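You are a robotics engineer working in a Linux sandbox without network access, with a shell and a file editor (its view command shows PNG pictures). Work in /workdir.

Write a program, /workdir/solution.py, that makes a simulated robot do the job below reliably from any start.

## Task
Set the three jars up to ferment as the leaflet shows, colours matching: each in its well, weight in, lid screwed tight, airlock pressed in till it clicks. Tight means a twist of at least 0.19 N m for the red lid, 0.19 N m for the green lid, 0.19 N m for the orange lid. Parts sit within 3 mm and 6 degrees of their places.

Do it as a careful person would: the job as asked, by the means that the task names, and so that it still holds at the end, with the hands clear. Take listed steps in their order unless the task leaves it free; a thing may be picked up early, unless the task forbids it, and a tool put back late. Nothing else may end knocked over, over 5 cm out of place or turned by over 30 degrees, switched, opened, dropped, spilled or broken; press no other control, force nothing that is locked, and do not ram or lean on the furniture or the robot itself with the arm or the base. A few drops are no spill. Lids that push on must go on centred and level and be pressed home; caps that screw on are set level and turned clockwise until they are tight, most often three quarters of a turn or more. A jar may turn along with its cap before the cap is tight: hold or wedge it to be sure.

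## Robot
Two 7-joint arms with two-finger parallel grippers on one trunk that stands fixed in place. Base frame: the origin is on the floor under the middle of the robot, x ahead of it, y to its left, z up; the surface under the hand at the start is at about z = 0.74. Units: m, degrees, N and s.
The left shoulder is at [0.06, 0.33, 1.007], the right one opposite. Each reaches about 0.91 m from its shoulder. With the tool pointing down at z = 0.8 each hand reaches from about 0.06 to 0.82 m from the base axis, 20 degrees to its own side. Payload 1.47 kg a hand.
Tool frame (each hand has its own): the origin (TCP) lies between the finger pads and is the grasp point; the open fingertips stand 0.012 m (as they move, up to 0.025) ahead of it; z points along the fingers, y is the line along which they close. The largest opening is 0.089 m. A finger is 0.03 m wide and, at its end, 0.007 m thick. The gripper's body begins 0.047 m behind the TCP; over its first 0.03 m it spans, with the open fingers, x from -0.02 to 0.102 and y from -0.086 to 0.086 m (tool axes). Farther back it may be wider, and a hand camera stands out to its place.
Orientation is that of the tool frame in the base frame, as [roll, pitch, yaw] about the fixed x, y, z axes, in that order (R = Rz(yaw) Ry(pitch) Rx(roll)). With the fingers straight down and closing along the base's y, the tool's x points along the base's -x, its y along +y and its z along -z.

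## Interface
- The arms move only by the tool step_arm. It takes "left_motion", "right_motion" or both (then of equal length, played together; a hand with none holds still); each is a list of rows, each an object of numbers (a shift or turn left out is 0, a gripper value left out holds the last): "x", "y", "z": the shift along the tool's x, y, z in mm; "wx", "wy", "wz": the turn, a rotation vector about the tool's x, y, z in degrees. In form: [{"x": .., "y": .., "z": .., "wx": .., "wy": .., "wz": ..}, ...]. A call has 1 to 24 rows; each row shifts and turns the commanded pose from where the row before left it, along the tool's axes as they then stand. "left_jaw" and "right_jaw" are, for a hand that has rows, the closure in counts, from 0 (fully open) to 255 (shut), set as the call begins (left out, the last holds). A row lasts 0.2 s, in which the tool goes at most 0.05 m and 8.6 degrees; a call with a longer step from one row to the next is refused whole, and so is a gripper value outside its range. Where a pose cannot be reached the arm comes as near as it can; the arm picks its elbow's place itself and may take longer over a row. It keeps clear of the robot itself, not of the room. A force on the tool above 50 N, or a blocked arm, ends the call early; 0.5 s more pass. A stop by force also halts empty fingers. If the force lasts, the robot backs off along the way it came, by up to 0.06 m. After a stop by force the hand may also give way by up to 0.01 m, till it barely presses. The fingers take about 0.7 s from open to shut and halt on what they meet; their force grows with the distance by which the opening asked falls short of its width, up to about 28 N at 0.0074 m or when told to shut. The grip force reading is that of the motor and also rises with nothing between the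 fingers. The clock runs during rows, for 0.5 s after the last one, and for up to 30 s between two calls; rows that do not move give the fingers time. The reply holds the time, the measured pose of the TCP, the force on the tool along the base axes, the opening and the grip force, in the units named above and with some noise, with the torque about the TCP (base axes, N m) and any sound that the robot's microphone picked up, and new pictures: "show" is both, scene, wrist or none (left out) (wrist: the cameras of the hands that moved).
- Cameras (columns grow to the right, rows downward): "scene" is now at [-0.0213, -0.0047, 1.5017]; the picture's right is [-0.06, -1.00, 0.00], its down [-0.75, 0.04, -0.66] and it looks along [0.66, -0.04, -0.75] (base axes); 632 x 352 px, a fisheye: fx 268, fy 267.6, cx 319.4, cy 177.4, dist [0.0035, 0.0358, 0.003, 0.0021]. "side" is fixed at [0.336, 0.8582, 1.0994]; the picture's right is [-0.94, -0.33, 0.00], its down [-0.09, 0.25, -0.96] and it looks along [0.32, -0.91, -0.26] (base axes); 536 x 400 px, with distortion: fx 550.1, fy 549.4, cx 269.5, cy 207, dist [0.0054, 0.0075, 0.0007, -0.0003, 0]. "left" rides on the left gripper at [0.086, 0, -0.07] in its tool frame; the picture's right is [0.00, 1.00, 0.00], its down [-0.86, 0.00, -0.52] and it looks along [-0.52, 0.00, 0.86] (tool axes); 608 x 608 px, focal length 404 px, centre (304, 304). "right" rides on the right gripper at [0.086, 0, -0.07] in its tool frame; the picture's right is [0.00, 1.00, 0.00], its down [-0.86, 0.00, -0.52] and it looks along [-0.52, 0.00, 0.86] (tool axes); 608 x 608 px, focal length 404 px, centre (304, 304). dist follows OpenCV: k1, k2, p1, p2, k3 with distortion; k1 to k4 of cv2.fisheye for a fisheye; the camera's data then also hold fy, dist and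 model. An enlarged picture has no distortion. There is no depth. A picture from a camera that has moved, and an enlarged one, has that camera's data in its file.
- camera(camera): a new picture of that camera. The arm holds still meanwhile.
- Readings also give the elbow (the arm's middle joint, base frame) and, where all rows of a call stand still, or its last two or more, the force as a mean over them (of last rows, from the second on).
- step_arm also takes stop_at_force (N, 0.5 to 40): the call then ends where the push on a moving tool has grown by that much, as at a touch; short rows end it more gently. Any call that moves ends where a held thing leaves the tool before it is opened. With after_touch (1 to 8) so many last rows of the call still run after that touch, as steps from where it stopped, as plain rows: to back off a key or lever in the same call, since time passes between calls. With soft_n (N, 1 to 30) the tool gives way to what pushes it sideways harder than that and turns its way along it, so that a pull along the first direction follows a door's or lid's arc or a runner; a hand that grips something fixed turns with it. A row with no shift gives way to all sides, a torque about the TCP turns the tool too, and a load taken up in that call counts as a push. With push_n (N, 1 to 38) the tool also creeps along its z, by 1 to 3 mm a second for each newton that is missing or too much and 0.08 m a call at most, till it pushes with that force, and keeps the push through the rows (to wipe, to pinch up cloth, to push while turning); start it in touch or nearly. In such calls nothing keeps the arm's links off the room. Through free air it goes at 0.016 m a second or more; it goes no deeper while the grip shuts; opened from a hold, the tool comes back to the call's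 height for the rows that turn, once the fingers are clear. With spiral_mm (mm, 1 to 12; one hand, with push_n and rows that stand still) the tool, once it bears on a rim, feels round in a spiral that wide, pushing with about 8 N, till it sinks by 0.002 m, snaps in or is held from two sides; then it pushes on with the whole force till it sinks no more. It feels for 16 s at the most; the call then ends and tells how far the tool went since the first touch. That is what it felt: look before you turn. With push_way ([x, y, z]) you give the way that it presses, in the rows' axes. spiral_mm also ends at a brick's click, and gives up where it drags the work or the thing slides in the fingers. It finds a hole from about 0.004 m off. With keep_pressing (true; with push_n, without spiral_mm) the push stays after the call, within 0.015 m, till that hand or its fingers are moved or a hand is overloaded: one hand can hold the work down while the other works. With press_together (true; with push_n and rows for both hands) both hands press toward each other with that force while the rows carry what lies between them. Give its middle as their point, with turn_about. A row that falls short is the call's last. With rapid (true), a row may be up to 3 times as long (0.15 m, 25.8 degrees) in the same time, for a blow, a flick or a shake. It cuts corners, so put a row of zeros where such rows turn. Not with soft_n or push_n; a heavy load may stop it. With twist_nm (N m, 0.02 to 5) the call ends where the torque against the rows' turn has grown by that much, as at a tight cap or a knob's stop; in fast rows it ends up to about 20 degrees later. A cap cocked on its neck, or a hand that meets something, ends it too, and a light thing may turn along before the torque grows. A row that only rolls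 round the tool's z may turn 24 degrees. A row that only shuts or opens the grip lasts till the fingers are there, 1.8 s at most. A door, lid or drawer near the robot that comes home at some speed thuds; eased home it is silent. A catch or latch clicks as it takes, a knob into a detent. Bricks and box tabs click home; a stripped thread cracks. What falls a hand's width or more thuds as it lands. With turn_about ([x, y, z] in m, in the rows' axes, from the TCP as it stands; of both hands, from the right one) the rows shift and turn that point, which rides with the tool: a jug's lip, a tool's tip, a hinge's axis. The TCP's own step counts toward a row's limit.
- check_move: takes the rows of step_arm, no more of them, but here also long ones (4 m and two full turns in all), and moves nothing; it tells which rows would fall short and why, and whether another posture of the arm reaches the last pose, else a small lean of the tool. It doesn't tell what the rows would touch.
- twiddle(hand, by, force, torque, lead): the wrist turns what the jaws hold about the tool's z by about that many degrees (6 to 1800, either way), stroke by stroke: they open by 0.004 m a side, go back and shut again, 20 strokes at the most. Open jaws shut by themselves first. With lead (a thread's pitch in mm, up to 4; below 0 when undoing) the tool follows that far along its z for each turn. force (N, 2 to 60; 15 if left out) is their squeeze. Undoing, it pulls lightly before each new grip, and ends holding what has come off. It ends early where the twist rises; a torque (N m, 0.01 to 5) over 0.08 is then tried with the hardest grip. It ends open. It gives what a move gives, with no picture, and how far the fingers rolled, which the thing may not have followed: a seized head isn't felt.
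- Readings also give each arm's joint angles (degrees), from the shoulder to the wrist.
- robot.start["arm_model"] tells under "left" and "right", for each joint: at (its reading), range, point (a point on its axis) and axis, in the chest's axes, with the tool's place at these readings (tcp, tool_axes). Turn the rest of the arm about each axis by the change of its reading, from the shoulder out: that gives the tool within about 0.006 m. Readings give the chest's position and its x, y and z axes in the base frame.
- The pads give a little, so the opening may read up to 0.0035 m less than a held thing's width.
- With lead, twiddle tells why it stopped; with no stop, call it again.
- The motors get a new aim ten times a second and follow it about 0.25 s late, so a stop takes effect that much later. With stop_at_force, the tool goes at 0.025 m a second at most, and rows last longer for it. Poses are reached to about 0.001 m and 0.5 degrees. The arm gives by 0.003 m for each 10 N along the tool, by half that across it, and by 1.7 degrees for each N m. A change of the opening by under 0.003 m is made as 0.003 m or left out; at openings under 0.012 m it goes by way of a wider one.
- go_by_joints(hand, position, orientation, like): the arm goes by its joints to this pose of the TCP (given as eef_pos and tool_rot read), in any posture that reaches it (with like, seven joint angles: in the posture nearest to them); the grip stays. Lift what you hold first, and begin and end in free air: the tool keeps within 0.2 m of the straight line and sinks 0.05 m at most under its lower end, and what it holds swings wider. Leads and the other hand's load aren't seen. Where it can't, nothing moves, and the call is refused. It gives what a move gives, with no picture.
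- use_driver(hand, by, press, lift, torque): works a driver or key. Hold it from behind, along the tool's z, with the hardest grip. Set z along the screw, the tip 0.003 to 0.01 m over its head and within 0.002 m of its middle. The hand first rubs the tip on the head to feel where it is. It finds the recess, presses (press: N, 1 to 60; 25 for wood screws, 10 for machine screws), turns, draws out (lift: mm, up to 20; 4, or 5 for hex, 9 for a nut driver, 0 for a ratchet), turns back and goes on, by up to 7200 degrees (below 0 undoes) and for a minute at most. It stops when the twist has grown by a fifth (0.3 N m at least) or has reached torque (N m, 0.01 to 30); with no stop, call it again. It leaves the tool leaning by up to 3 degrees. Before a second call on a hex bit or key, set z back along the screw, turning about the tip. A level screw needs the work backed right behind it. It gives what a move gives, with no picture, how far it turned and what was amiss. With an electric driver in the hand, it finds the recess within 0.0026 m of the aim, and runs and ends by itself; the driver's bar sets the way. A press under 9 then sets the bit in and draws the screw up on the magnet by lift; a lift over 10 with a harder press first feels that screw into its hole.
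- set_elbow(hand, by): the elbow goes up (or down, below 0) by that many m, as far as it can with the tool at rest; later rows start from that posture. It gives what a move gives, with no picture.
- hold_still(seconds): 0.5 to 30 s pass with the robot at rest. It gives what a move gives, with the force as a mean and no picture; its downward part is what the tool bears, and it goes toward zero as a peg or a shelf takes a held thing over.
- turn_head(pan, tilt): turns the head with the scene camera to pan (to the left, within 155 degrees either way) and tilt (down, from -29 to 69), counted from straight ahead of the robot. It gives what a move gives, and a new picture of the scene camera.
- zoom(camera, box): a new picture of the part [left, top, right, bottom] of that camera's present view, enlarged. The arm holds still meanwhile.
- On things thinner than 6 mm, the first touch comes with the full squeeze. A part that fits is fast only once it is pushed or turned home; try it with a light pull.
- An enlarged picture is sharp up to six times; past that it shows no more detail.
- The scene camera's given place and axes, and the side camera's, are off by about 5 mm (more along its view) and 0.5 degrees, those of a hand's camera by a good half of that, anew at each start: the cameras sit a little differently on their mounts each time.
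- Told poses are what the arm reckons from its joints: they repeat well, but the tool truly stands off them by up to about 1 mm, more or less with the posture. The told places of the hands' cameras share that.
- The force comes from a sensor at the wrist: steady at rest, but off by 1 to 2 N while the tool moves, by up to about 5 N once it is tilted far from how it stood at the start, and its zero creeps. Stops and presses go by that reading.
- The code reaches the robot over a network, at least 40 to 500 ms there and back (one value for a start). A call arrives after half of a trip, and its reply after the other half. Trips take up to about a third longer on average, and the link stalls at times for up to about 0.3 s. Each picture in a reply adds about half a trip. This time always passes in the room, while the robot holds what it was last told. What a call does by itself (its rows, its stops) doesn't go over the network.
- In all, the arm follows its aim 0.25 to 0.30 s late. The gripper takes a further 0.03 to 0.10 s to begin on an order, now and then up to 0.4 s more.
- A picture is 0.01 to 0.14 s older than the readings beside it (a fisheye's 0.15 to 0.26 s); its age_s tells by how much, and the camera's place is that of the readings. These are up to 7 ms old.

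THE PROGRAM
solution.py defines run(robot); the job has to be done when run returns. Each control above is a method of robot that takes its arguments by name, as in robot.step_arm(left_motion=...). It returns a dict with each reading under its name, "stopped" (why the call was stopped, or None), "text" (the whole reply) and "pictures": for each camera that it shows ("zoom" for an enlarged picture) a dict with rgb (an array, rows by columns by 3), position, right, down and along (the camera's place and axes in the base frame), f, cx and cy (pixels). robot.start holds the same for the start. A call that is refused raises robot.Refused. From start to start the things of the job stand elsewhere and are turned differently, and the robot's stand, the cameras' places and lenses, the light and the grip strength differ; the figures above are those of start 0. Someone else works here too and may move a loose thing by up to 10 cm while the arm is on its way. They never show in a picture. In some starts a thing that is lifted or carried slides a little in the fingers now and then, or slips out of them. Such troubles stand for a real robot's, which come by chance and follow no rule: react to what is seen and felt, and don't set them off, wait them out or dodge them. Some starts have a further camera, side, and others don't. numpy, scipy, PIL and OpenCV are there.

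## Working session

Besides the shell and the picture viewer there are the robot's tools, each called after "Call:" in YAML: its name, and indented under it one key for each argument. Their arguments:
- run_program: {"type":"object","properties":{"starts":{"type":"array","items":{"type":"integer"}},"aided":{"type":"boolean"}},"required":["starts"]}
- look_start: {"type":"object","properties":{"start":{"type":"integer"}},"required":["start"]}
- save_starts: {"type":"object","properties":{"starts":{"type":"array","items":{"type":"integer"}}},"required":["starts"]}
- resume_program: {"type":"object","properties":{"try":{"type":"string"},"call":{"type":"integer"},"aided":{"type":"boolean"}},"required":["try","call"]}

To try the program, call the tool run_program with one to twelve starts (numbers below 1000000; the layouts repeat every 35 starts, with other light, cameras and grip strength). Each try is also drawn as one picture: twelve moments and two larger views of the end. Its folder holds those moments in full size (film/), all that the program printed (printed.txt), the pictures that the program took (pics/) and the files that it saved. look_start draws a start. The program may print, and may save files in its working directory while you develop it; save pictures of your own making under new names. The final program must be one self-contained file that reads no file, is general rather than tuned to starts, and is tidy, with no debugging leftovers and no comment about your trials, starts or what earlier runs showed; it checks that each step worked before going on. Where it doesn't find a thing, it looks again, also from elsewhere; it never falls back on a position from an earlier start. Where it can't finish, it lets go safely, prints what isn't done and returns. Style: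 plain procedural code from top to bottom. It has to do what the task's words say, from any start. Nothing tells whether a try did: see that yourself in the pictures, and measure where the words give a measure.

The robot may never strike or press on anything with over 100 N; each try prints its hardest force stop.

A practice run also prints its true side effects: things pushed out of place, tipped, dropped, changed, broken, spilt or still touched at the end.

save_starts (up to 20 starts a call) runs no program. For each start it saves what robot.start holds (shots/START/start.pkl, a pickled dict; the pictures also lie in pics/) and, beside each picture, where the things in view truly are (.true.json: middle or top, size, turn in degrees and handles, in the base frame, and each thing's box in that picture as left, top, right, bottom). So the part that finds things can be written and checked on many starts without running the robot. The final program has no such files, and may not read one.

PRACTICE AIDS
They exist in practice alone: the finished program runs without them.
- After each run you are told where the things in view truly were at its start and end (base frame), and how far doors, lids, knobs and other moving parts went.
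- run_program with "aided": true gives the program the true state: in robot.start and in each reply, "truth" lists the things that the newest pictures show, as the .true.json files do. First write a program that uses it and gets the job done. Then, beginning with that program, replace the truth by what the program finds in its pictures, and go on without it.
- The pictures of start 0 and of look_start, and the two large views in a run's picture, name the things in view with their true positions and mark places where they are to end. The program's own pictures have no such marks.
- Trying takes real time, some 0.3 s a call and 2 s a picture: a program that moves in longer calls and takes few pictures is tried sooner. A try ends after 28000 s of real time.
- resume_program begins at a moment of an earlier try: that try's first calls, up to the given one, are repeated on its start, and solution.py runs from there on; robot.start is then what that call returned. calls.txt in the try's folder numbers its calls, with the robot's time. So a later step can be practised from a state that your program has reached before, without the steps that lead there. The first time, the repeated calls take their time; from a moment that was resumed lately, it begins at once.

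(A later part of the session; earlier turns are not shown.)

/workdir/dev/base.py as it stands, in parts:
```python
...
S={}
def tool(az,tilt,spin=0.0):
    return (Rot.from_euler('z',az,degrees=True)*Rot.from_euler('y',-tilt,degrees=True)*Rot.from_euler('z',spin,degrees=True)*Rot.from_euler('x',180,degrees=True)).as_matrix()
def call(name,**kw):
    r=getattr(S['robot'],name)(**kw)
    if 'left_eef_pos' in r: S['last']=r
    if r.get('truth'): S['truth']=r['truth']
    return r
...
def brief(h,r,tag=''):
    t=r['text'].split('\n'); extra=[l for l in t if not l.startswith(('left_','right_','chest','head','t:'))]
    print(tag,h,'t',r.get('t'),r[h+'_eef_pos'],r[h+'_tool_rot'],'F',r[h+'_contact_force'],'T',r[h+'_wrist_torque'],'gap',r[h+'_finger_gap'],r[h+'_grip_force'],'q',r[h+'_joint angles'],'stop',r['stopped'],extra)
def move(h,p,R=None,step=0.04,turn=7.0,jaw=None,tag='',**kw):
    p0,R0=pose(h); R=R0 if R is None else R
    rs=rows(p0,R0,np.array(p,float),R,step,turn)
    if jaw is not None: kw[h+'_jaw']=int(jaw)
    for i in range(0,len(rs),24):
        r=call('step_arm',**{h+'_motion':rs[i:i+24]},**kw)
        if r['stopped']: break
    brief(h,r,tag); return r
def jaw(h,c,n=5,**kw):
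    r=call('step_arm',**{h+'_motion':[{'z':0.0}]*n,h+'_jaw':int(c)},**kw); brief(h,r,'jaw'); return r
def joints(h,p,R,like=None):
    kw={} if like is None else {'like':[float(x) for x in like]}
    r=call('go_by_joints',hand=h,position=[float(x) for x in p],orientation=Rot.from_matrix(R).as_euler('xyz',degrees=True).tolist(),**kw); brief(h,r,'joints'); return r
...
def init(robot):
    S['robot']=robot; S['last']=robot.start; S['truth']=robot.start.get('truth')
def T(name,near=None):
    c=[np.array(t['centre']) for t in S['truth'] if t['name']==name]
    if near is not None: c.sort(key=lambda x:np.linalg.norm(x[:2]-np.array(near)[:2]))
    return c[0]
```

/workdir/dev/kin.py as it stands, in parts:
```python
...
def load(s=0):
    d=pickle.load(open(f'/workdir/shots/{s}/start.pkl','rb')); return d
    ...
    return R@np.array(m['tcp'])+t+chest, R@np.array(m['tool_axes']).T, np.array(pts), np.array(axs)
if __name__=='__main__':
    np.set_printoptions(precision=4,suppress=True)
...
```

```bash
cd /workdir; ls runs/004_start0/pics | grep png; cat > dev/mont.py <<'E'
import sys,cv2,numpy as np,glob
def mont(files,cols=3,size=608,out='/workdir/dev/m.png'):
    ims=[]
    for f in files:
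        im=cv2.imread(f); k=size/max(im.shape[:2]); im=cv2.resize(im,None,fx=k,fy=k,interpolation=cv2.INTER_AREA if k<1 else cv2.INTER_CUBIC)
        c=np.zeros((size,size,3),np.uint8); c[:im.shape[0],:im.shape[1]]=im[:size,:size]
        cv2.putText(c,f.split('/')[-1][:-4],(4,14),0,0.45,(0,255,255),1); ims.append(c)
    while len(ims)%cols: ims.append(np.zeros((size,size,3),np.uint8))
    cv2.imwrite(out,np.vstack([np.hstack(ims[i:i+cols]) for i in range(0,len(ims),cols)]))
if __name__=='__main__':
    d=glob.glob(f'/workdir/runs/{int(sys.argv[1]):03d}_*')[0]; cols=int(sys.argv[2]); size=int(sys.argv[3])
    fs=sorted(glob.glob(d+'/pics/*.png'))
    if len(sys.argv)>4:
        sel=[]
        for a in sys.argv[4:]:
            if '-' in a: lo,hi=map(int,a.split('-'))
            else: lo=hi=int(a)
            sel+=[f for f in fs if lo<=int(f.split('/')[-1].split('_')[0])<=hi]
        fs=sel
    mont(fs,cols,size)
E
python3 dev/mont.py 4 3 608 7-13
```

```text
000_left.png
000_right.png
000_scene.png
000_side.png
004_left.png
005_right.png
007_left.png
008_zoom.png
009_zoom.png
012_left.png
013_zoom.png
014_zoom.png
016_right.png
017_zoom.png
020_right.png
021_zoom.png
023_right.png
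024_zoom.png
025_zoom.png
026_zoom.png
027_zoom.png
028_zoom.png
030_zoom.png
```

View /workdir/dev/m.png

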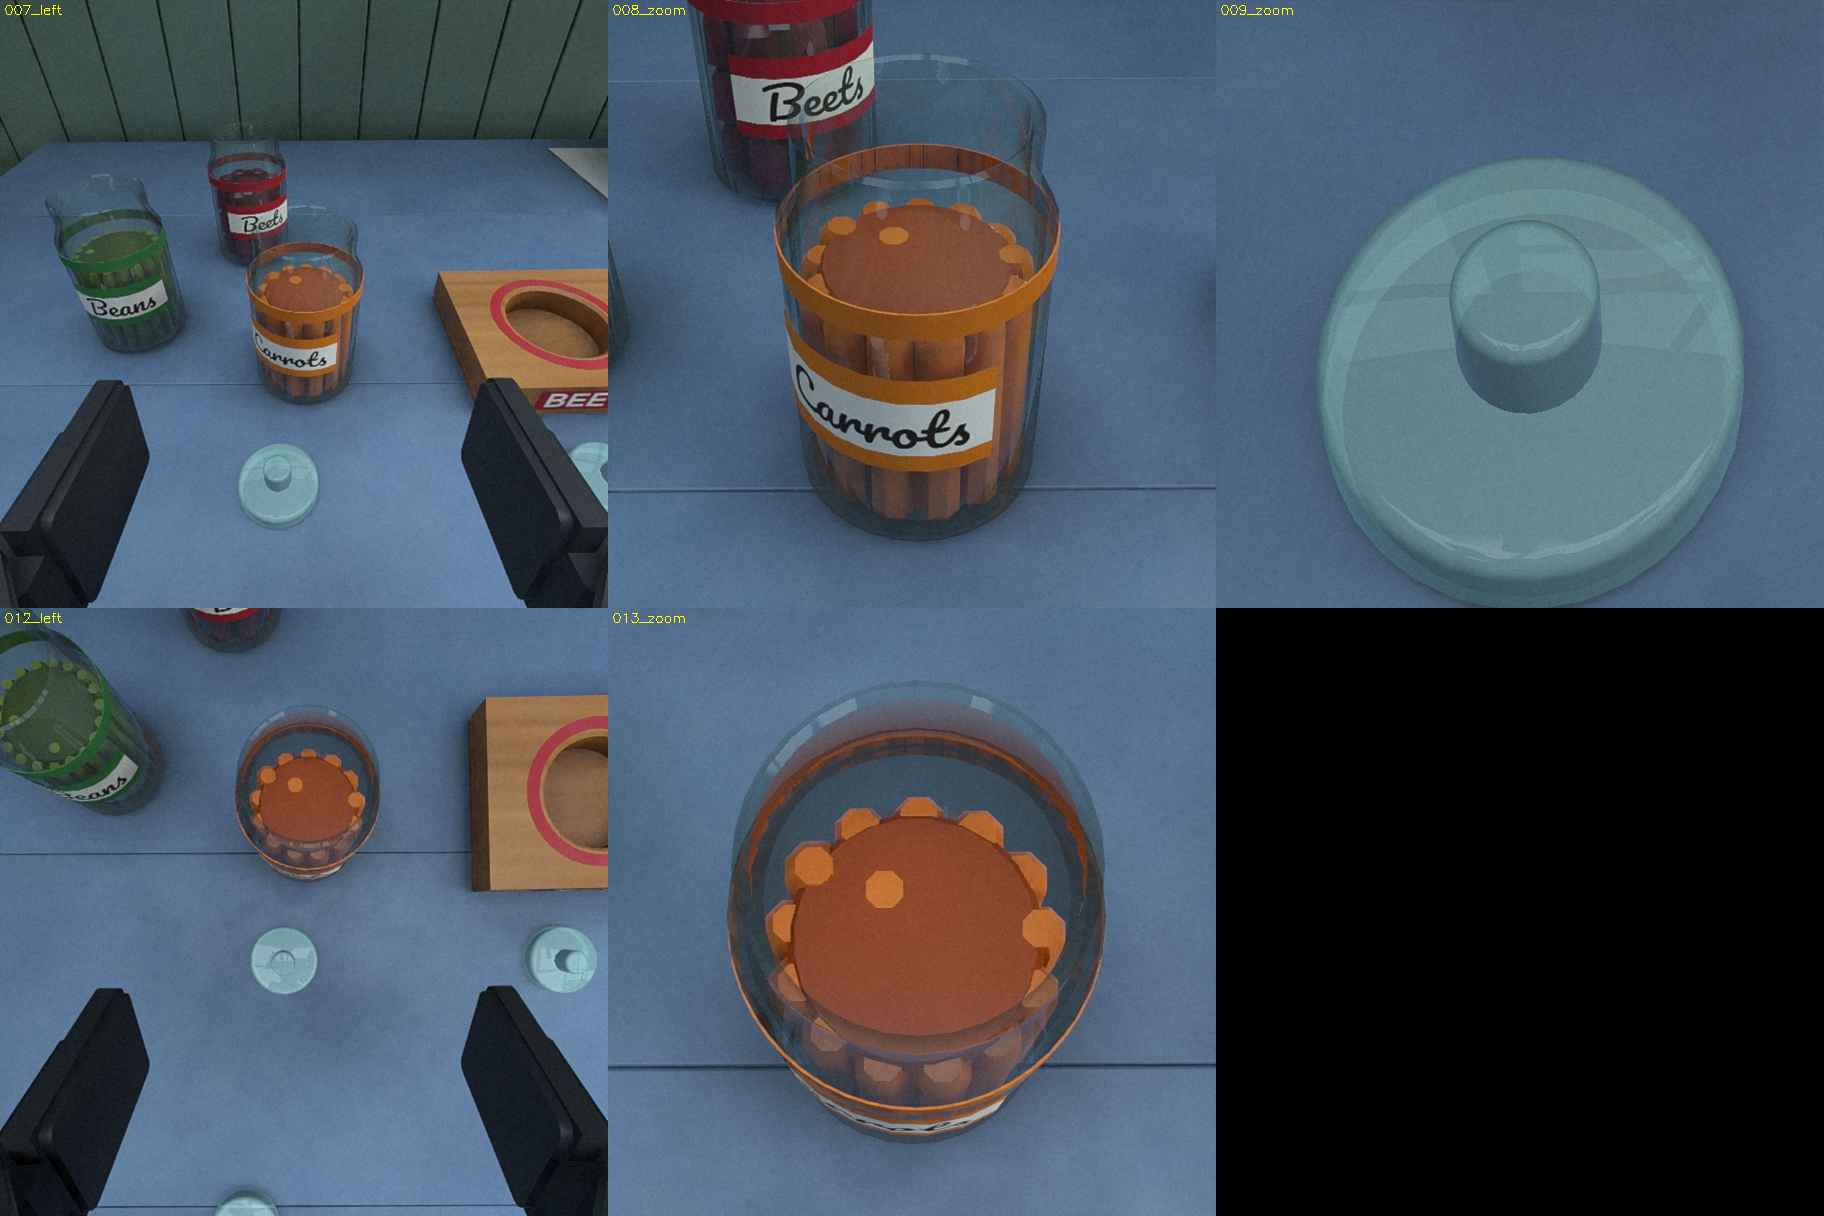

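```bash
cd /workdir; python3 dev/mont.py 4 3 608 17 21 24-30 
```

```text
(no output)
```

View /workdir/dev/m.png

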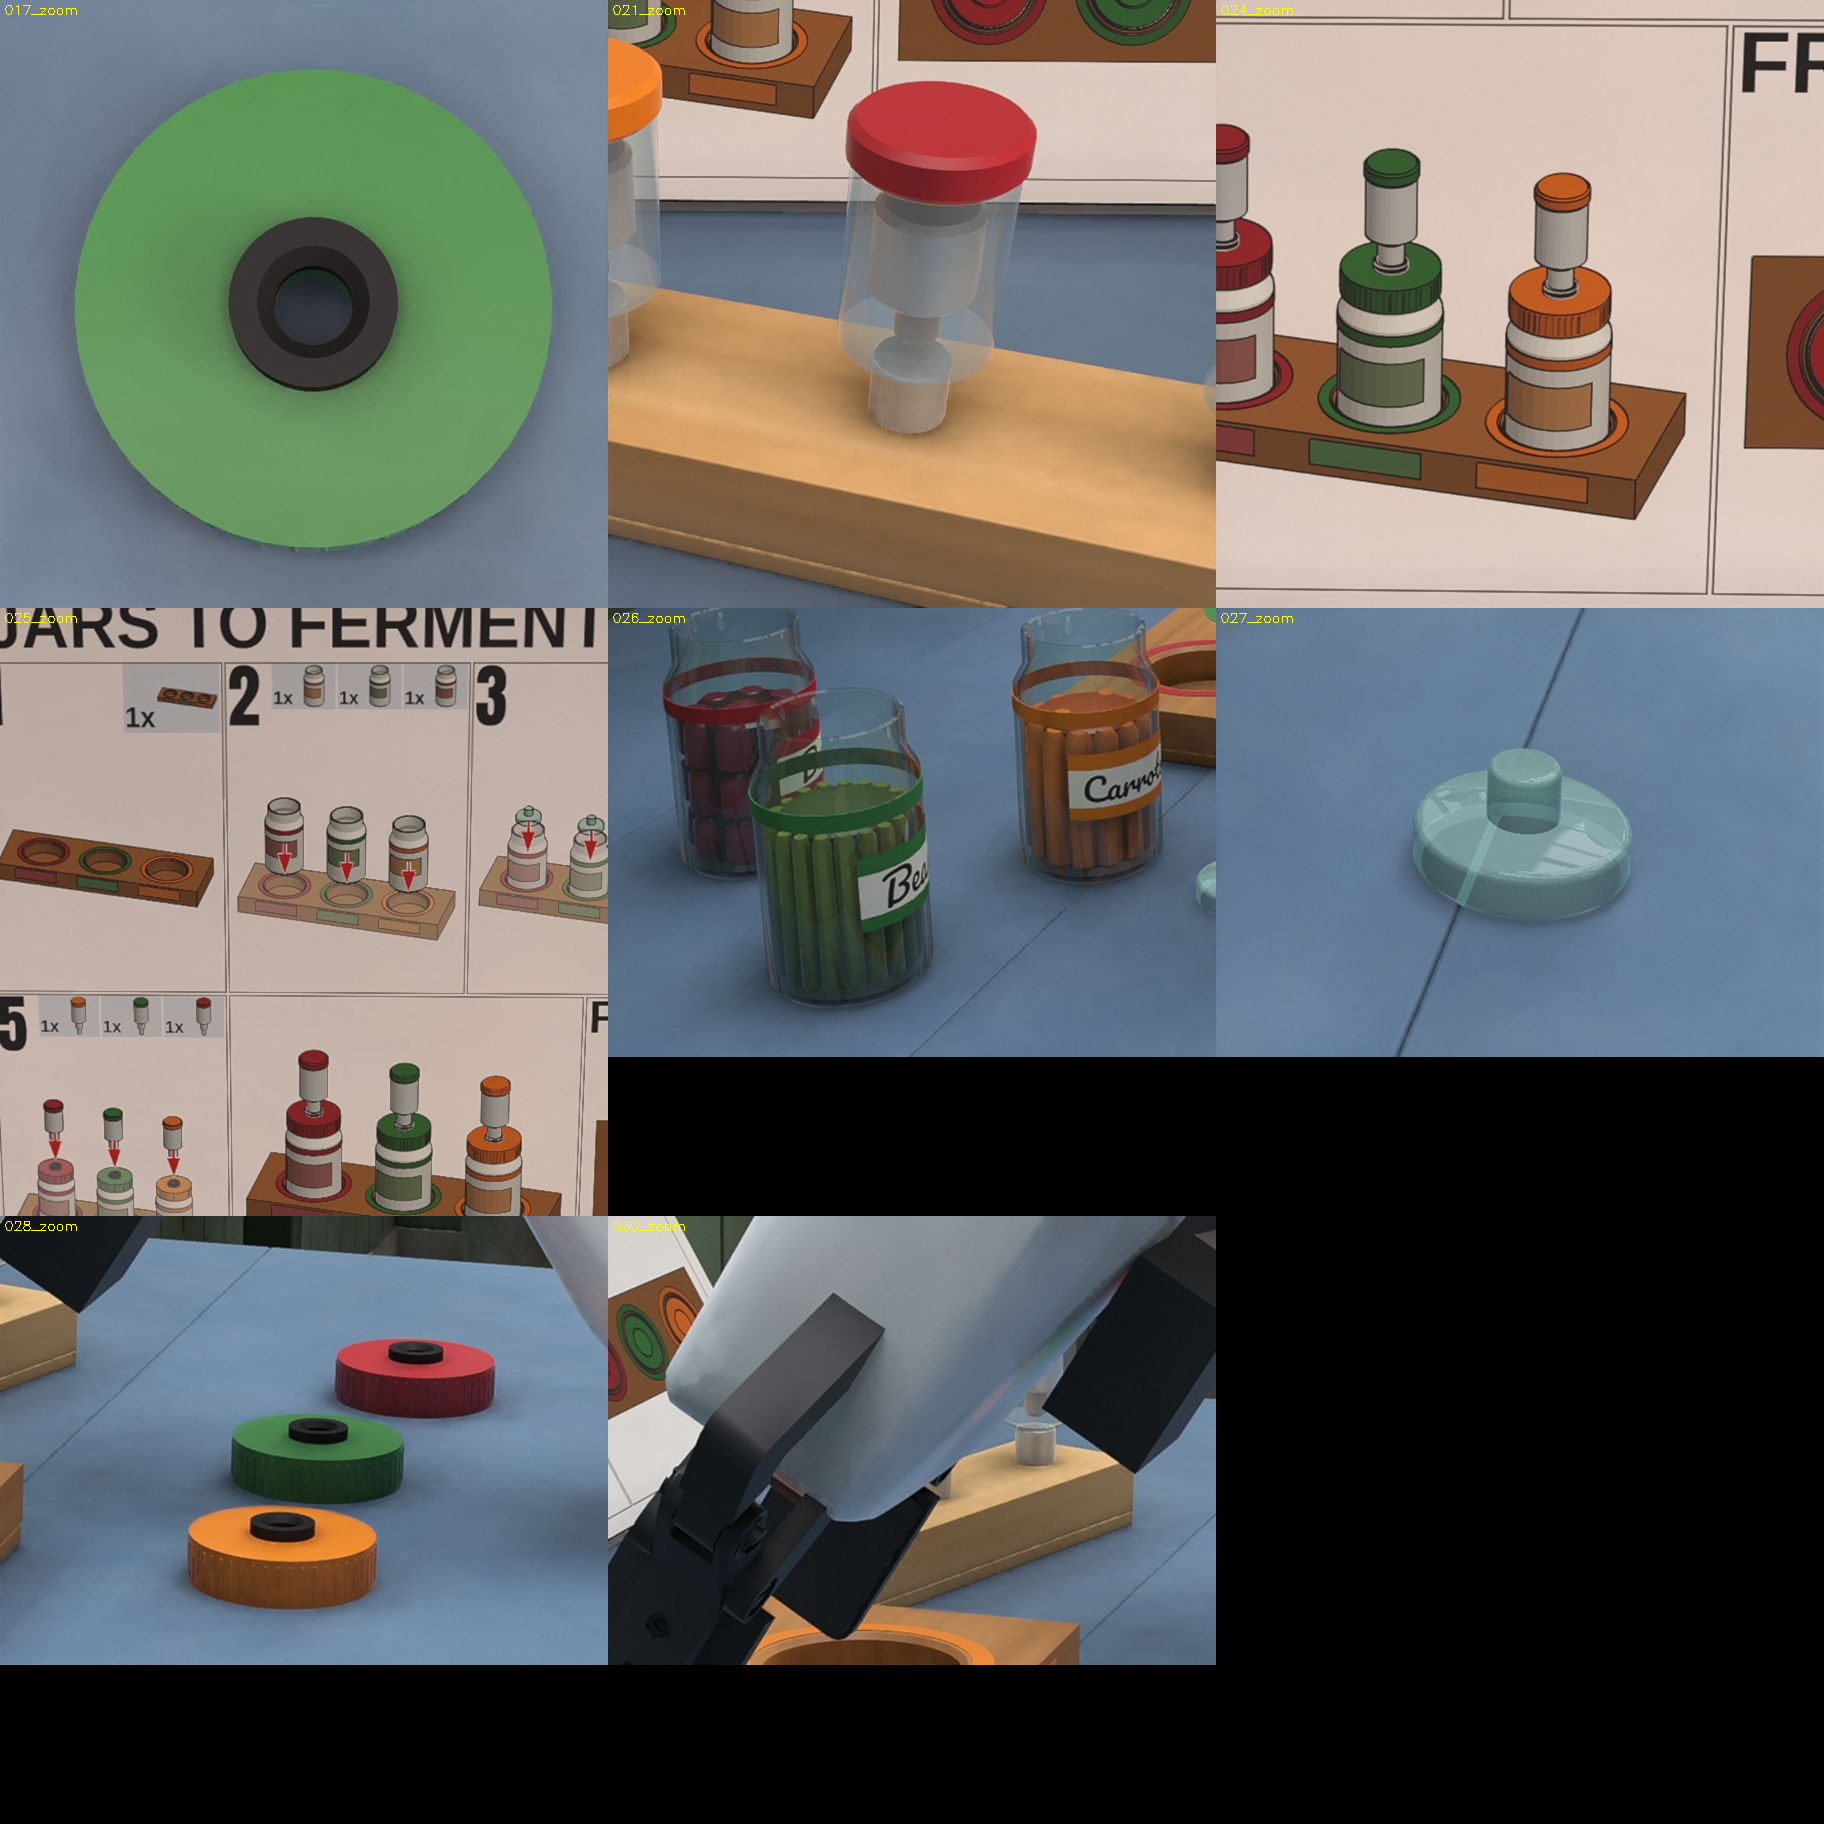

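```bash
cd /workdir; cat > dev/pic.py <<'E'
import json,glob,cv2,numpy as np
from scipy.optimize import least_squares
def rundir(n): return glob.glob(f'/workdir/runs/{n:03d}_*')[0]
def loadpic(n,k):
    f=glob.glob(rundir(n)+f'/pics/{k:03d}_*.json')[0] if isinstance(k,int) else rundir(n)+f'/pics/{k}.json'
    return loadf(f)
def loadf(f):
    d={a:(np.array(b) if isinstance(b,list) else b) for a,b in json.load(open(f)).items()}
    d['rgb']=cv2.imread(f[:-5]+'.png')[...,::-1].copy(); return d
def proj(pic,P):
    d=np.asarray(P,float)-pic['position']; z=d@pic['along']
    return np.stack([pic['cx']+pic['f']*(d@pic['right'])/z,pic['cy']+pic['f']*(d@pic['down'])/z],-1)
def back(pic,u,v,z):
    d=pic['along']+(u-pic['cx'])/pic['f']*pic['right']+(v-pic['cy'])/pic['f']*pic['down']
    return pic['position']+d*(z-pic['position'][2])/d[2]
def circ(c,r,z,n=180):
    a=np.linspace(0,2*np.pi,n); return np.stack([c[0]+r*np.cos(a),c[1]+r*np.sin(a),np.full(n,z)],1)
def draw(pic,curves,k=2,gain=1.0):
    im=cv2.resize(cv2.convertScaleAbs(pic['rgb'][...,::-1],alpha=gain),None,fx=k,fy=k,interpolation=cv2.INTER_CUBIC)
    for c in curves:
        for u,v in proj(pic,c): cv2.circle(im,(int(u*k),int(v*k)),1,(0,255,255),-1)
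    return im
E
python3 - <<'E'
import sys; sys.path.insert(0,'dev')
from pic import *
# circle from its near, far, left and right image extremes, centred on a known axis
def fit(pic,c,top,bot,wid):
    def f(x):
        uv=proj(pic,circ((c[0]+x[2],c[1]),x[0],x[1],720)); return [uv[:,1].min()-top,uv[:,1].max()-bot,np.ptp(uv[:,0])-wid,x[2]*100]
    s=least_squares(f,[0.03,0.8,0],x_scale=0.001); return s.x.round(4),s.fun.round(1)
p=loadpic(4,8); c=(0.687,0.216)
print('band top',fit(p,c,144,313,285))
p=loadpic(4,13)
print('veg',fit(p,c,816-608,1035-608,1042-794))
p=loadpic(4,17)
print('lid',fit(p,(0.577,-0.336),69,548,477), fit(p,(0.577,-0.336),217,387,170),fit(p,(0.577,-0.336),246,358,112),fit(p,(0.577,-0.336),267,345,79))
cs=[circ(c,0.0315,0.824,60),circ(c,0.0315,0.818,60),circ(c,0.027,0.848,60),circ(c,0.031,0.74,60),circ(c,0.0245,0.848,60),circ(c,0.021,0.811,60)]
a=draw(loadpic(4,8),cs,1.5,1.4);b=draw(loadpic(4,13),cs,1.5,1.4)
cv2.imwrite('dev/m.png',np.hstack([a,b]))
E
```

```text
band top (array([ 0.0324,  0.8225, -0.    ]), array([-1.3,  1.1, -0.7, -0. ]))
veg (array([ 0.0205,  0.8236, -0.    ]), array([-9.6,  9.6, -9.6, -0. ]))
lid (array([ 0.0315,  0.7511, -0.    ]), array([ 0.6, -0.6,  0.6, -0. ])) (array([0.011 , 0.7551, 0.    ]), array([-0.,  0., -0.,  0.])) (array([0.0072, 0.7551, 0.    ]), array([-0.,  0., -0.,  0.])) (array([0.0051, 0.7527, 0.    ]), array([-0.4,  0.4, -0.4,  0. ]))
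```

View /workdir/dev/m.png

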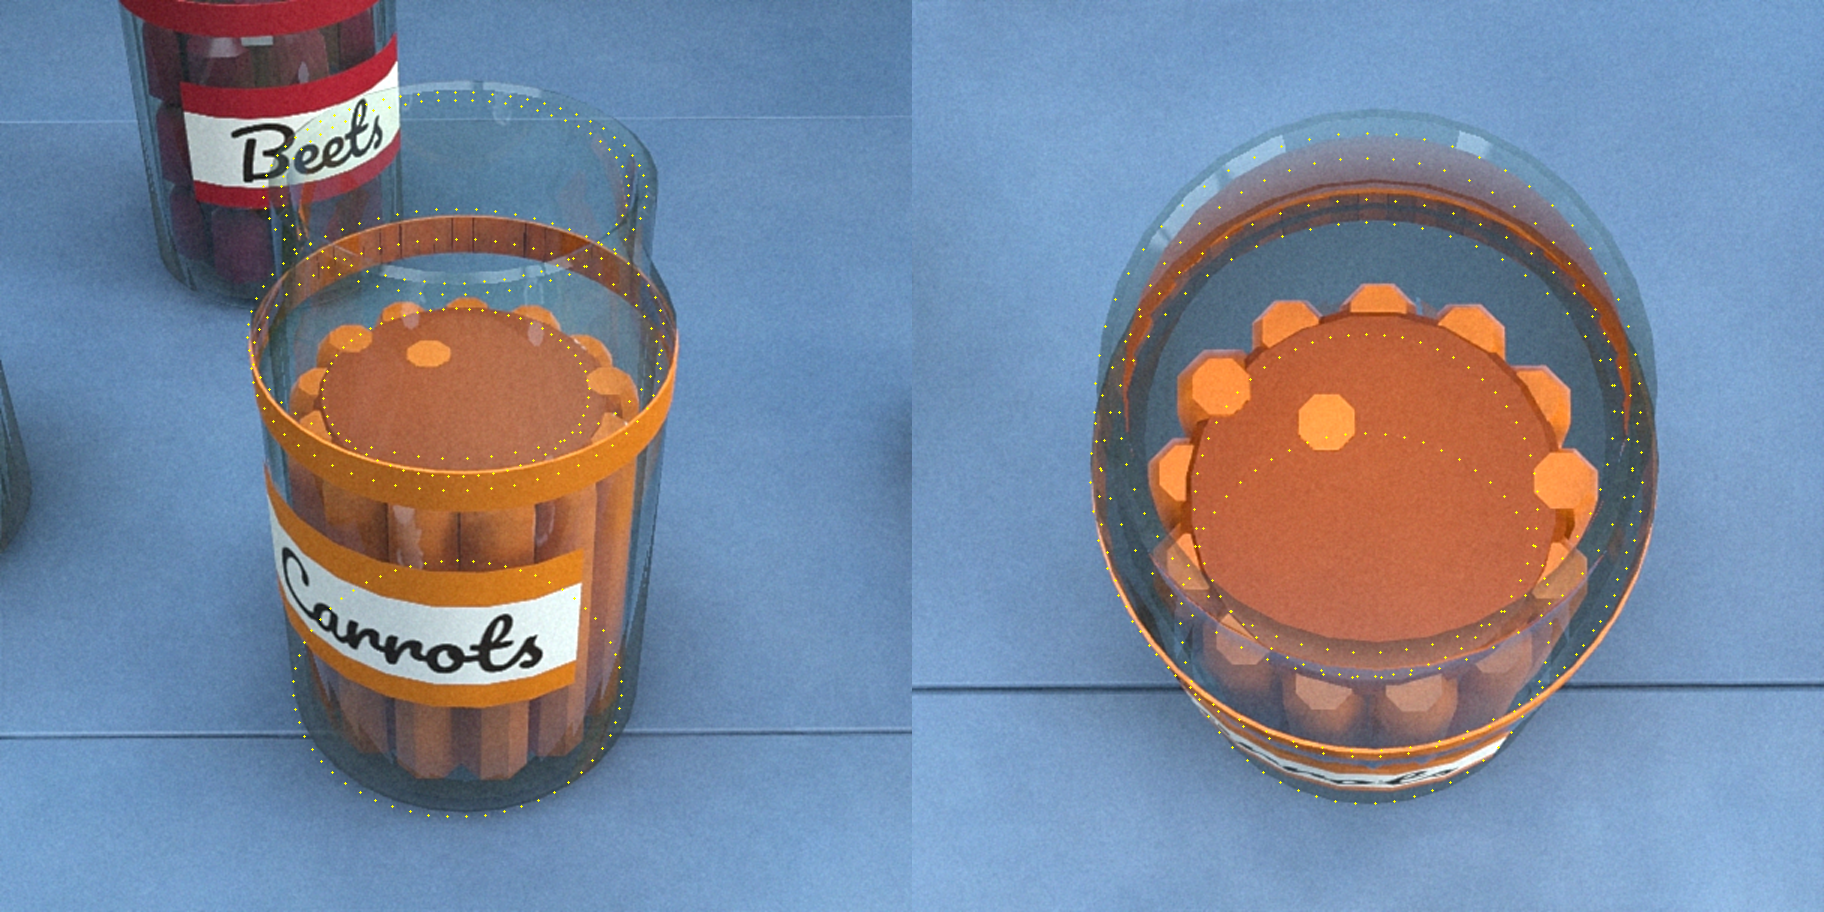

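```bash
cd /workdir; cat >> dev/base.py <<'E'
SH={'left':np.array([0.06,0.33,1.007]),'right':np.array([0.06,-0.33,1.007])}
def azim(h,p): d=np.array(p)[:2]-SH[h][:2]; return math.degrees(math.atan2(d[1],d[0]))
def stretch(h,p,R):
    z=R[:,2]; v=SH[h]-(np.array(p)-0.247*z); a=v@z; b=np.linalg.norm(v-a*z)
    return math.hypot(a,b-0.076)
def least_tilt(h,p,lim=0.62):
    for t in range(0,60):
        if stretch(h,p,tool(azim(h,p),t))<=lim: return t
    return 60
def ahead(gap):
    return 0.012+0.013*math.sqrt(max(0,1-(gap/0.089)**2))
def counts(gap): return int(round(255*(1-gap/0.089)))
def truth(): 
    call('camera',camera='scene'); return S['truth']
def wells():
    b=[t for t in S['truth'] if t['name']=='jar board'][0]; a=math.radians(b['yaw']); u=np.array([math.cos(a),math.sin(a),0]); c=np.array(b['centre'])
    return {'red':c-0.1*u,'green':c,'orange':c+0.1*u}
def at(p,z): return np.array([p[0],p[1],z])
E
python3 - <<'E'
import sys; sys.path.insert(0,'/workdir/dev')
from pic import *
p=loadpic(4,12)
for u,v in [(527,792-608),(541,792-608),(545,792-608),(486,792-608),(600,716-608),(600,729-608),(600,865-608),(600,852-608)]: print(back(p,u,v,0.768).round(4))
p=loadpic(3,8)
for u,v in [(346,60),(360,60),(400,114),(402,103),(308,130),(497,10),(483,10),(517,72),(530,72),(560,112)]: print(back(p,u,v,0.768).round(4))
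E
cat > dev/e2.py <<'E'
def run(robot):
    init(robot)
    W=wells(); J={'red':T('beet jar'),'green':T('bean jar'),'orange':T('carrot jar')}
    joints('right',[0.45,-0.40,1.0],tool(0,0),like=[0,0,0,110,0,70,0])
    joints('left',[0.55,0.30,1.0],tool(0,10),like=[0,0,0,110,0,70,0])
    h='left'
    for c in ('orange','green','red'):
        j=J[c]; w=W[c]
        t=max(least_tilt(h,at(j,0.83)),least_tilt(h,at(w,0.84)))
        print(c,'tilt',t)
        R=tool(azim(h,j),t)
        move(h,at(j,0.93),R,jaw=0); move(h,at(j,0.88),R)
        move(h,at(j,0.83),R,step=0.01,stop_at_force=5)
        jaw(h,255,show='wrist')
        move(h,at(j,0.86),R,step=0.01); brief(h,call('hold_still',seconds=1))
        move(h,at(j,0.96),R,step=0.02)
        R=tool(azim(h,w),t)
        move(h,at(w,0.96),R,step=0.025,turn=4); move(h,at(w,0.87),R,step=0.02); move(h,at(w,0.865),R,show='both')
        move(h,at(w,0.825),R,step=0.005,stop_at_force=5)
        brief(h,call('hold_still',seconds=1))
        jaw(h,0)
        move(h,at(w,0.96),R,show='both')
        print([t for t in S['truth'] if 'jar' in t['name']])
E
cat dev/base.py dev/e2.py > solution.py
```

```text
[0.7066 0.0867 0.768 ]
[0.7066 0.0785 0.768 ]
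[0.7066 0.0762 0.768 ]
[0.7066 0.1106 0.768 ]
[0.751 0.044 0.768]
[0.7434 0.044  0.768 ]
[0.664  0.0443 0.768 ]
[0.6716 0.0443 0.768 ]
[ 0.7151 -0.204   0.768 ]
[ 0.7151 -0.1954  0.768 ]
[ 0.7519 -0.1633  0.768 ]
[ 0.7436 -0.1637  0.768 ]
[ 0.7649 -0.2268  0.768 ]
[ 0.6877 -0.1231  0.768 ]
[ 0.6877 -0.1308  0.768 ]
[ 0.7223 -0.0961  0.768 ]
[ 0.7223 -0.088   0.768 ]
[ 0.75   -0.0538  0.768 ]
```

```bash
cd /workdir; sed -i "s/c-0.1\*u/c-0.105*u/; s/c+0.1\*u/c+0.105*u/" dev/base.py; cat dev/base.py dev/e2.py > solution.py
```

```text
(no output)
```

Call:
run_program:
  starts: [0]
  aided: true

```text
start 0: the program ran to its end; ended at 102 s after 44 calls; force stops 0; side effects: none; picture: runs/005_start0/film.png
truly, at the start (base frame, m): jar board middle [0.707, -0.058, 0.754], turned -89.0 degrees; beet jar middle [0.832, 0.262, 0.794], turned -63.0 degrees; glass weight middle [0.442, 0.254, 0.751], turned -113.0 degrees; bean jar middle [0.73, 0.337, 0.794], turned -79.0 degrees; glass weight middle [0.607, 0.23, 0.751], turned -97.0 degrees; carrot jar middle [0.687, 0.216, 0.794], turned -112.0 degrees; glass weight middle [0.607, 0.058, 0.751], turned -79.0 degrees; red lid middle [0.565, -0.458, 0.75], turned -86.0 degrees; red airlock middle [0.758, -0.377, 0.793], turned -107.0 degrees; green lid middle [0.577, -0.336, 0.75], turned -72.0 degrees; green airlock middle [0.737, -0.443, 0.793], turned -107.0 degrees; orange lid middle [0.564, -0.219, 0.75], turned -87.0 degrees; orange airlock middle [0.779, -0.31, 0.793], turned -107.0 degrees; airlock stand middle [0.758, -0.377, 0.754], turned -107.0 degrees
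truly, at the end (base frame, m): jar board middle [0.707, -0.058, 0.754], turned -89.0 degrees; beet jar middle [0.705, 0.046, 0.802], turned -81.0 degrees; glass weight middle [0.442, 0.254, 0.751], turned -113.0 degrees; bean jar middle [0.706, -0.058, 0.802], turned -111.0 degrees; glass weight middle [0.607, 0.23, 0.751], turned -97.0 degrees; carrot jar middle [0.709, -0.163, 0.802], turned -139.0 degrees; glass weight middle [0.607, 0.058, 0.751], turned -79.0 degrees; red lid middle [0.565, -0.458, 0.75], turned -86.0 degrees; red airlock middle [0.758, -0.377, 0.793], turned -107.0 degrees; green lid middle [0.577, -0.336, 0.75], turned -72.0 degrees; green airlock middle [0.737, -0.443, 0.793], turned -107.0 degrees; orange lid middle [0.564, -0.219, 0.75], turned -87.0 degrees; orange airlock middle [0.779, -0.31, 0.793], turned -107.0 degrees; airlock stand middle [0.758, -0.377, 0.754], turned -107.0 degrees
]"]
 left t 88.2 [0.707, 0.0471, 0.9596] [-179.6, -20.0, -23.5] F [0.2, 0.1, -3.3] T [-0.01, 0.02, -0.01] gap 0.0627 27.6 q [19.4, 33.2, 5.9, 79.1, -5.1, 47.9, 3.1] stop None ["left joints allow a turn about the tool's z of: [200.0, -190.0]"]
 left t 90.1 [0.7048, 0.0467, 0.87] [179.8, -20.2, -23.8] F [0.3, 0.1, -2.6] T [-0.02, 0.05, -0.02] gap 0.0627 28.0 q [19.1, 38.1, 5.8, 86.5, -5.5, 35.4, 3.1] stop None ["left joints allow a turn about the tool's z of: [200.0, -200.0]"]
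 left t 92.0 [0.705, 0.0457, 0.865] [-180.0, -19.9, -23.6] F [0.3, 0.2, -3.4] T [-0.04, 0.05, -0.02] gap 0.0627 27.9 q [19.5, 38.7, 5.5, 86.2, -5.8, 35.4, 3.7] stop None ["left joints allow a turn about the tool's z of: [200.0, -200.0]"]
 left t 94.9 [0.7049, 0.0461, 0.8378] [-179.9, -20.1, -23.6] F [0.8, -0.3, -2.1] T [-0.01, -0.01, 0.0] gap 0.0627 27.9 q [19.6, 41.0, 5.2, 87.2, -6.1, 31.9, 4.0] stop stopped in row 9 (left hand): the force on the tool changed by as much as was asked; the commanded pose now lies on the row's line, as far along as the tool got ["left joints allow a turn about the tool's z of: [200.0, -200.0]", "stopped in row 9 (left hand): the force on the tool changed by as much as was asked; the commanded pose now lies on the row's line, as far along as the tool got"]
 left t 96.7 [0.7049, 0.046, 0.8378] [-179.9, -20.0, -23.6] F [0.8, -0.1, -2.4] T [-0.02, -0.01, -0.01] gap 0.0627 27.4 q [19.6, 41.0, 5.1, 87.2, -6.1, 32.0, 4.0] stop None []
jaw left t 99.7 [0.7049, 0.0476, 0.8373] [-179.9, -20.0, -23.6] F [0.3, 0.0, 0.2] T [-0.01, 0.04, 0.0] gap 0.0889 0.0 q [19.5, 40.9, 5.2, 87.4, -6.1, 31.8, 3.9] stop None ["left joints allow a turn about the tool's z of: [200.0, -200.0]"]
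 left t 101.5 [0.7054, 0.0469, 0.9597] [-179.9, -20.0, -23.5] F [0.3, 0.0, 0.3] T [-0.02, 0.03, 0.0] gap 0.0889 0.1 q [19.0, 32.9, 6.3, 79.7, -4.8, 47.6, 2.8] stop None ["left joints allow a turn about the tool's z of: [200.0, -190.0]"]
[{'name': 'jar board', 'centre': [0.707, -0.058, 0.754], 'size': [0.34, 0.11, 0.028], 'yaw': -89.0, 'tilt': 0, 'foot_top_z': [0.74, 0.768]}, {'name': 'beet jar', 'centre': [0.705, 0.046, 0.802], 'size': [0.063, 0.063, 0.108], 'yaw': -81.0, 'tilt': 0, 'foot_top_z': [0.748, 0.856]}, {'name': 'bean jar', 'centre': [0.706, -0.058, 0.802], 'size': [0.063, 0.063, 0.108], 'yaw': -111.0, 'tilt': 0, 'foot_top_z': [0.748, 0.856]}, {'name': 'carrot jar', 'centre': [0.709, -0.163, 0.802], 'size': [0.063, 0.063, 0.108], 'yaw': -139.0, 'tilt': 0, 'foot_top_z': [0.748, 0.856]}]
```

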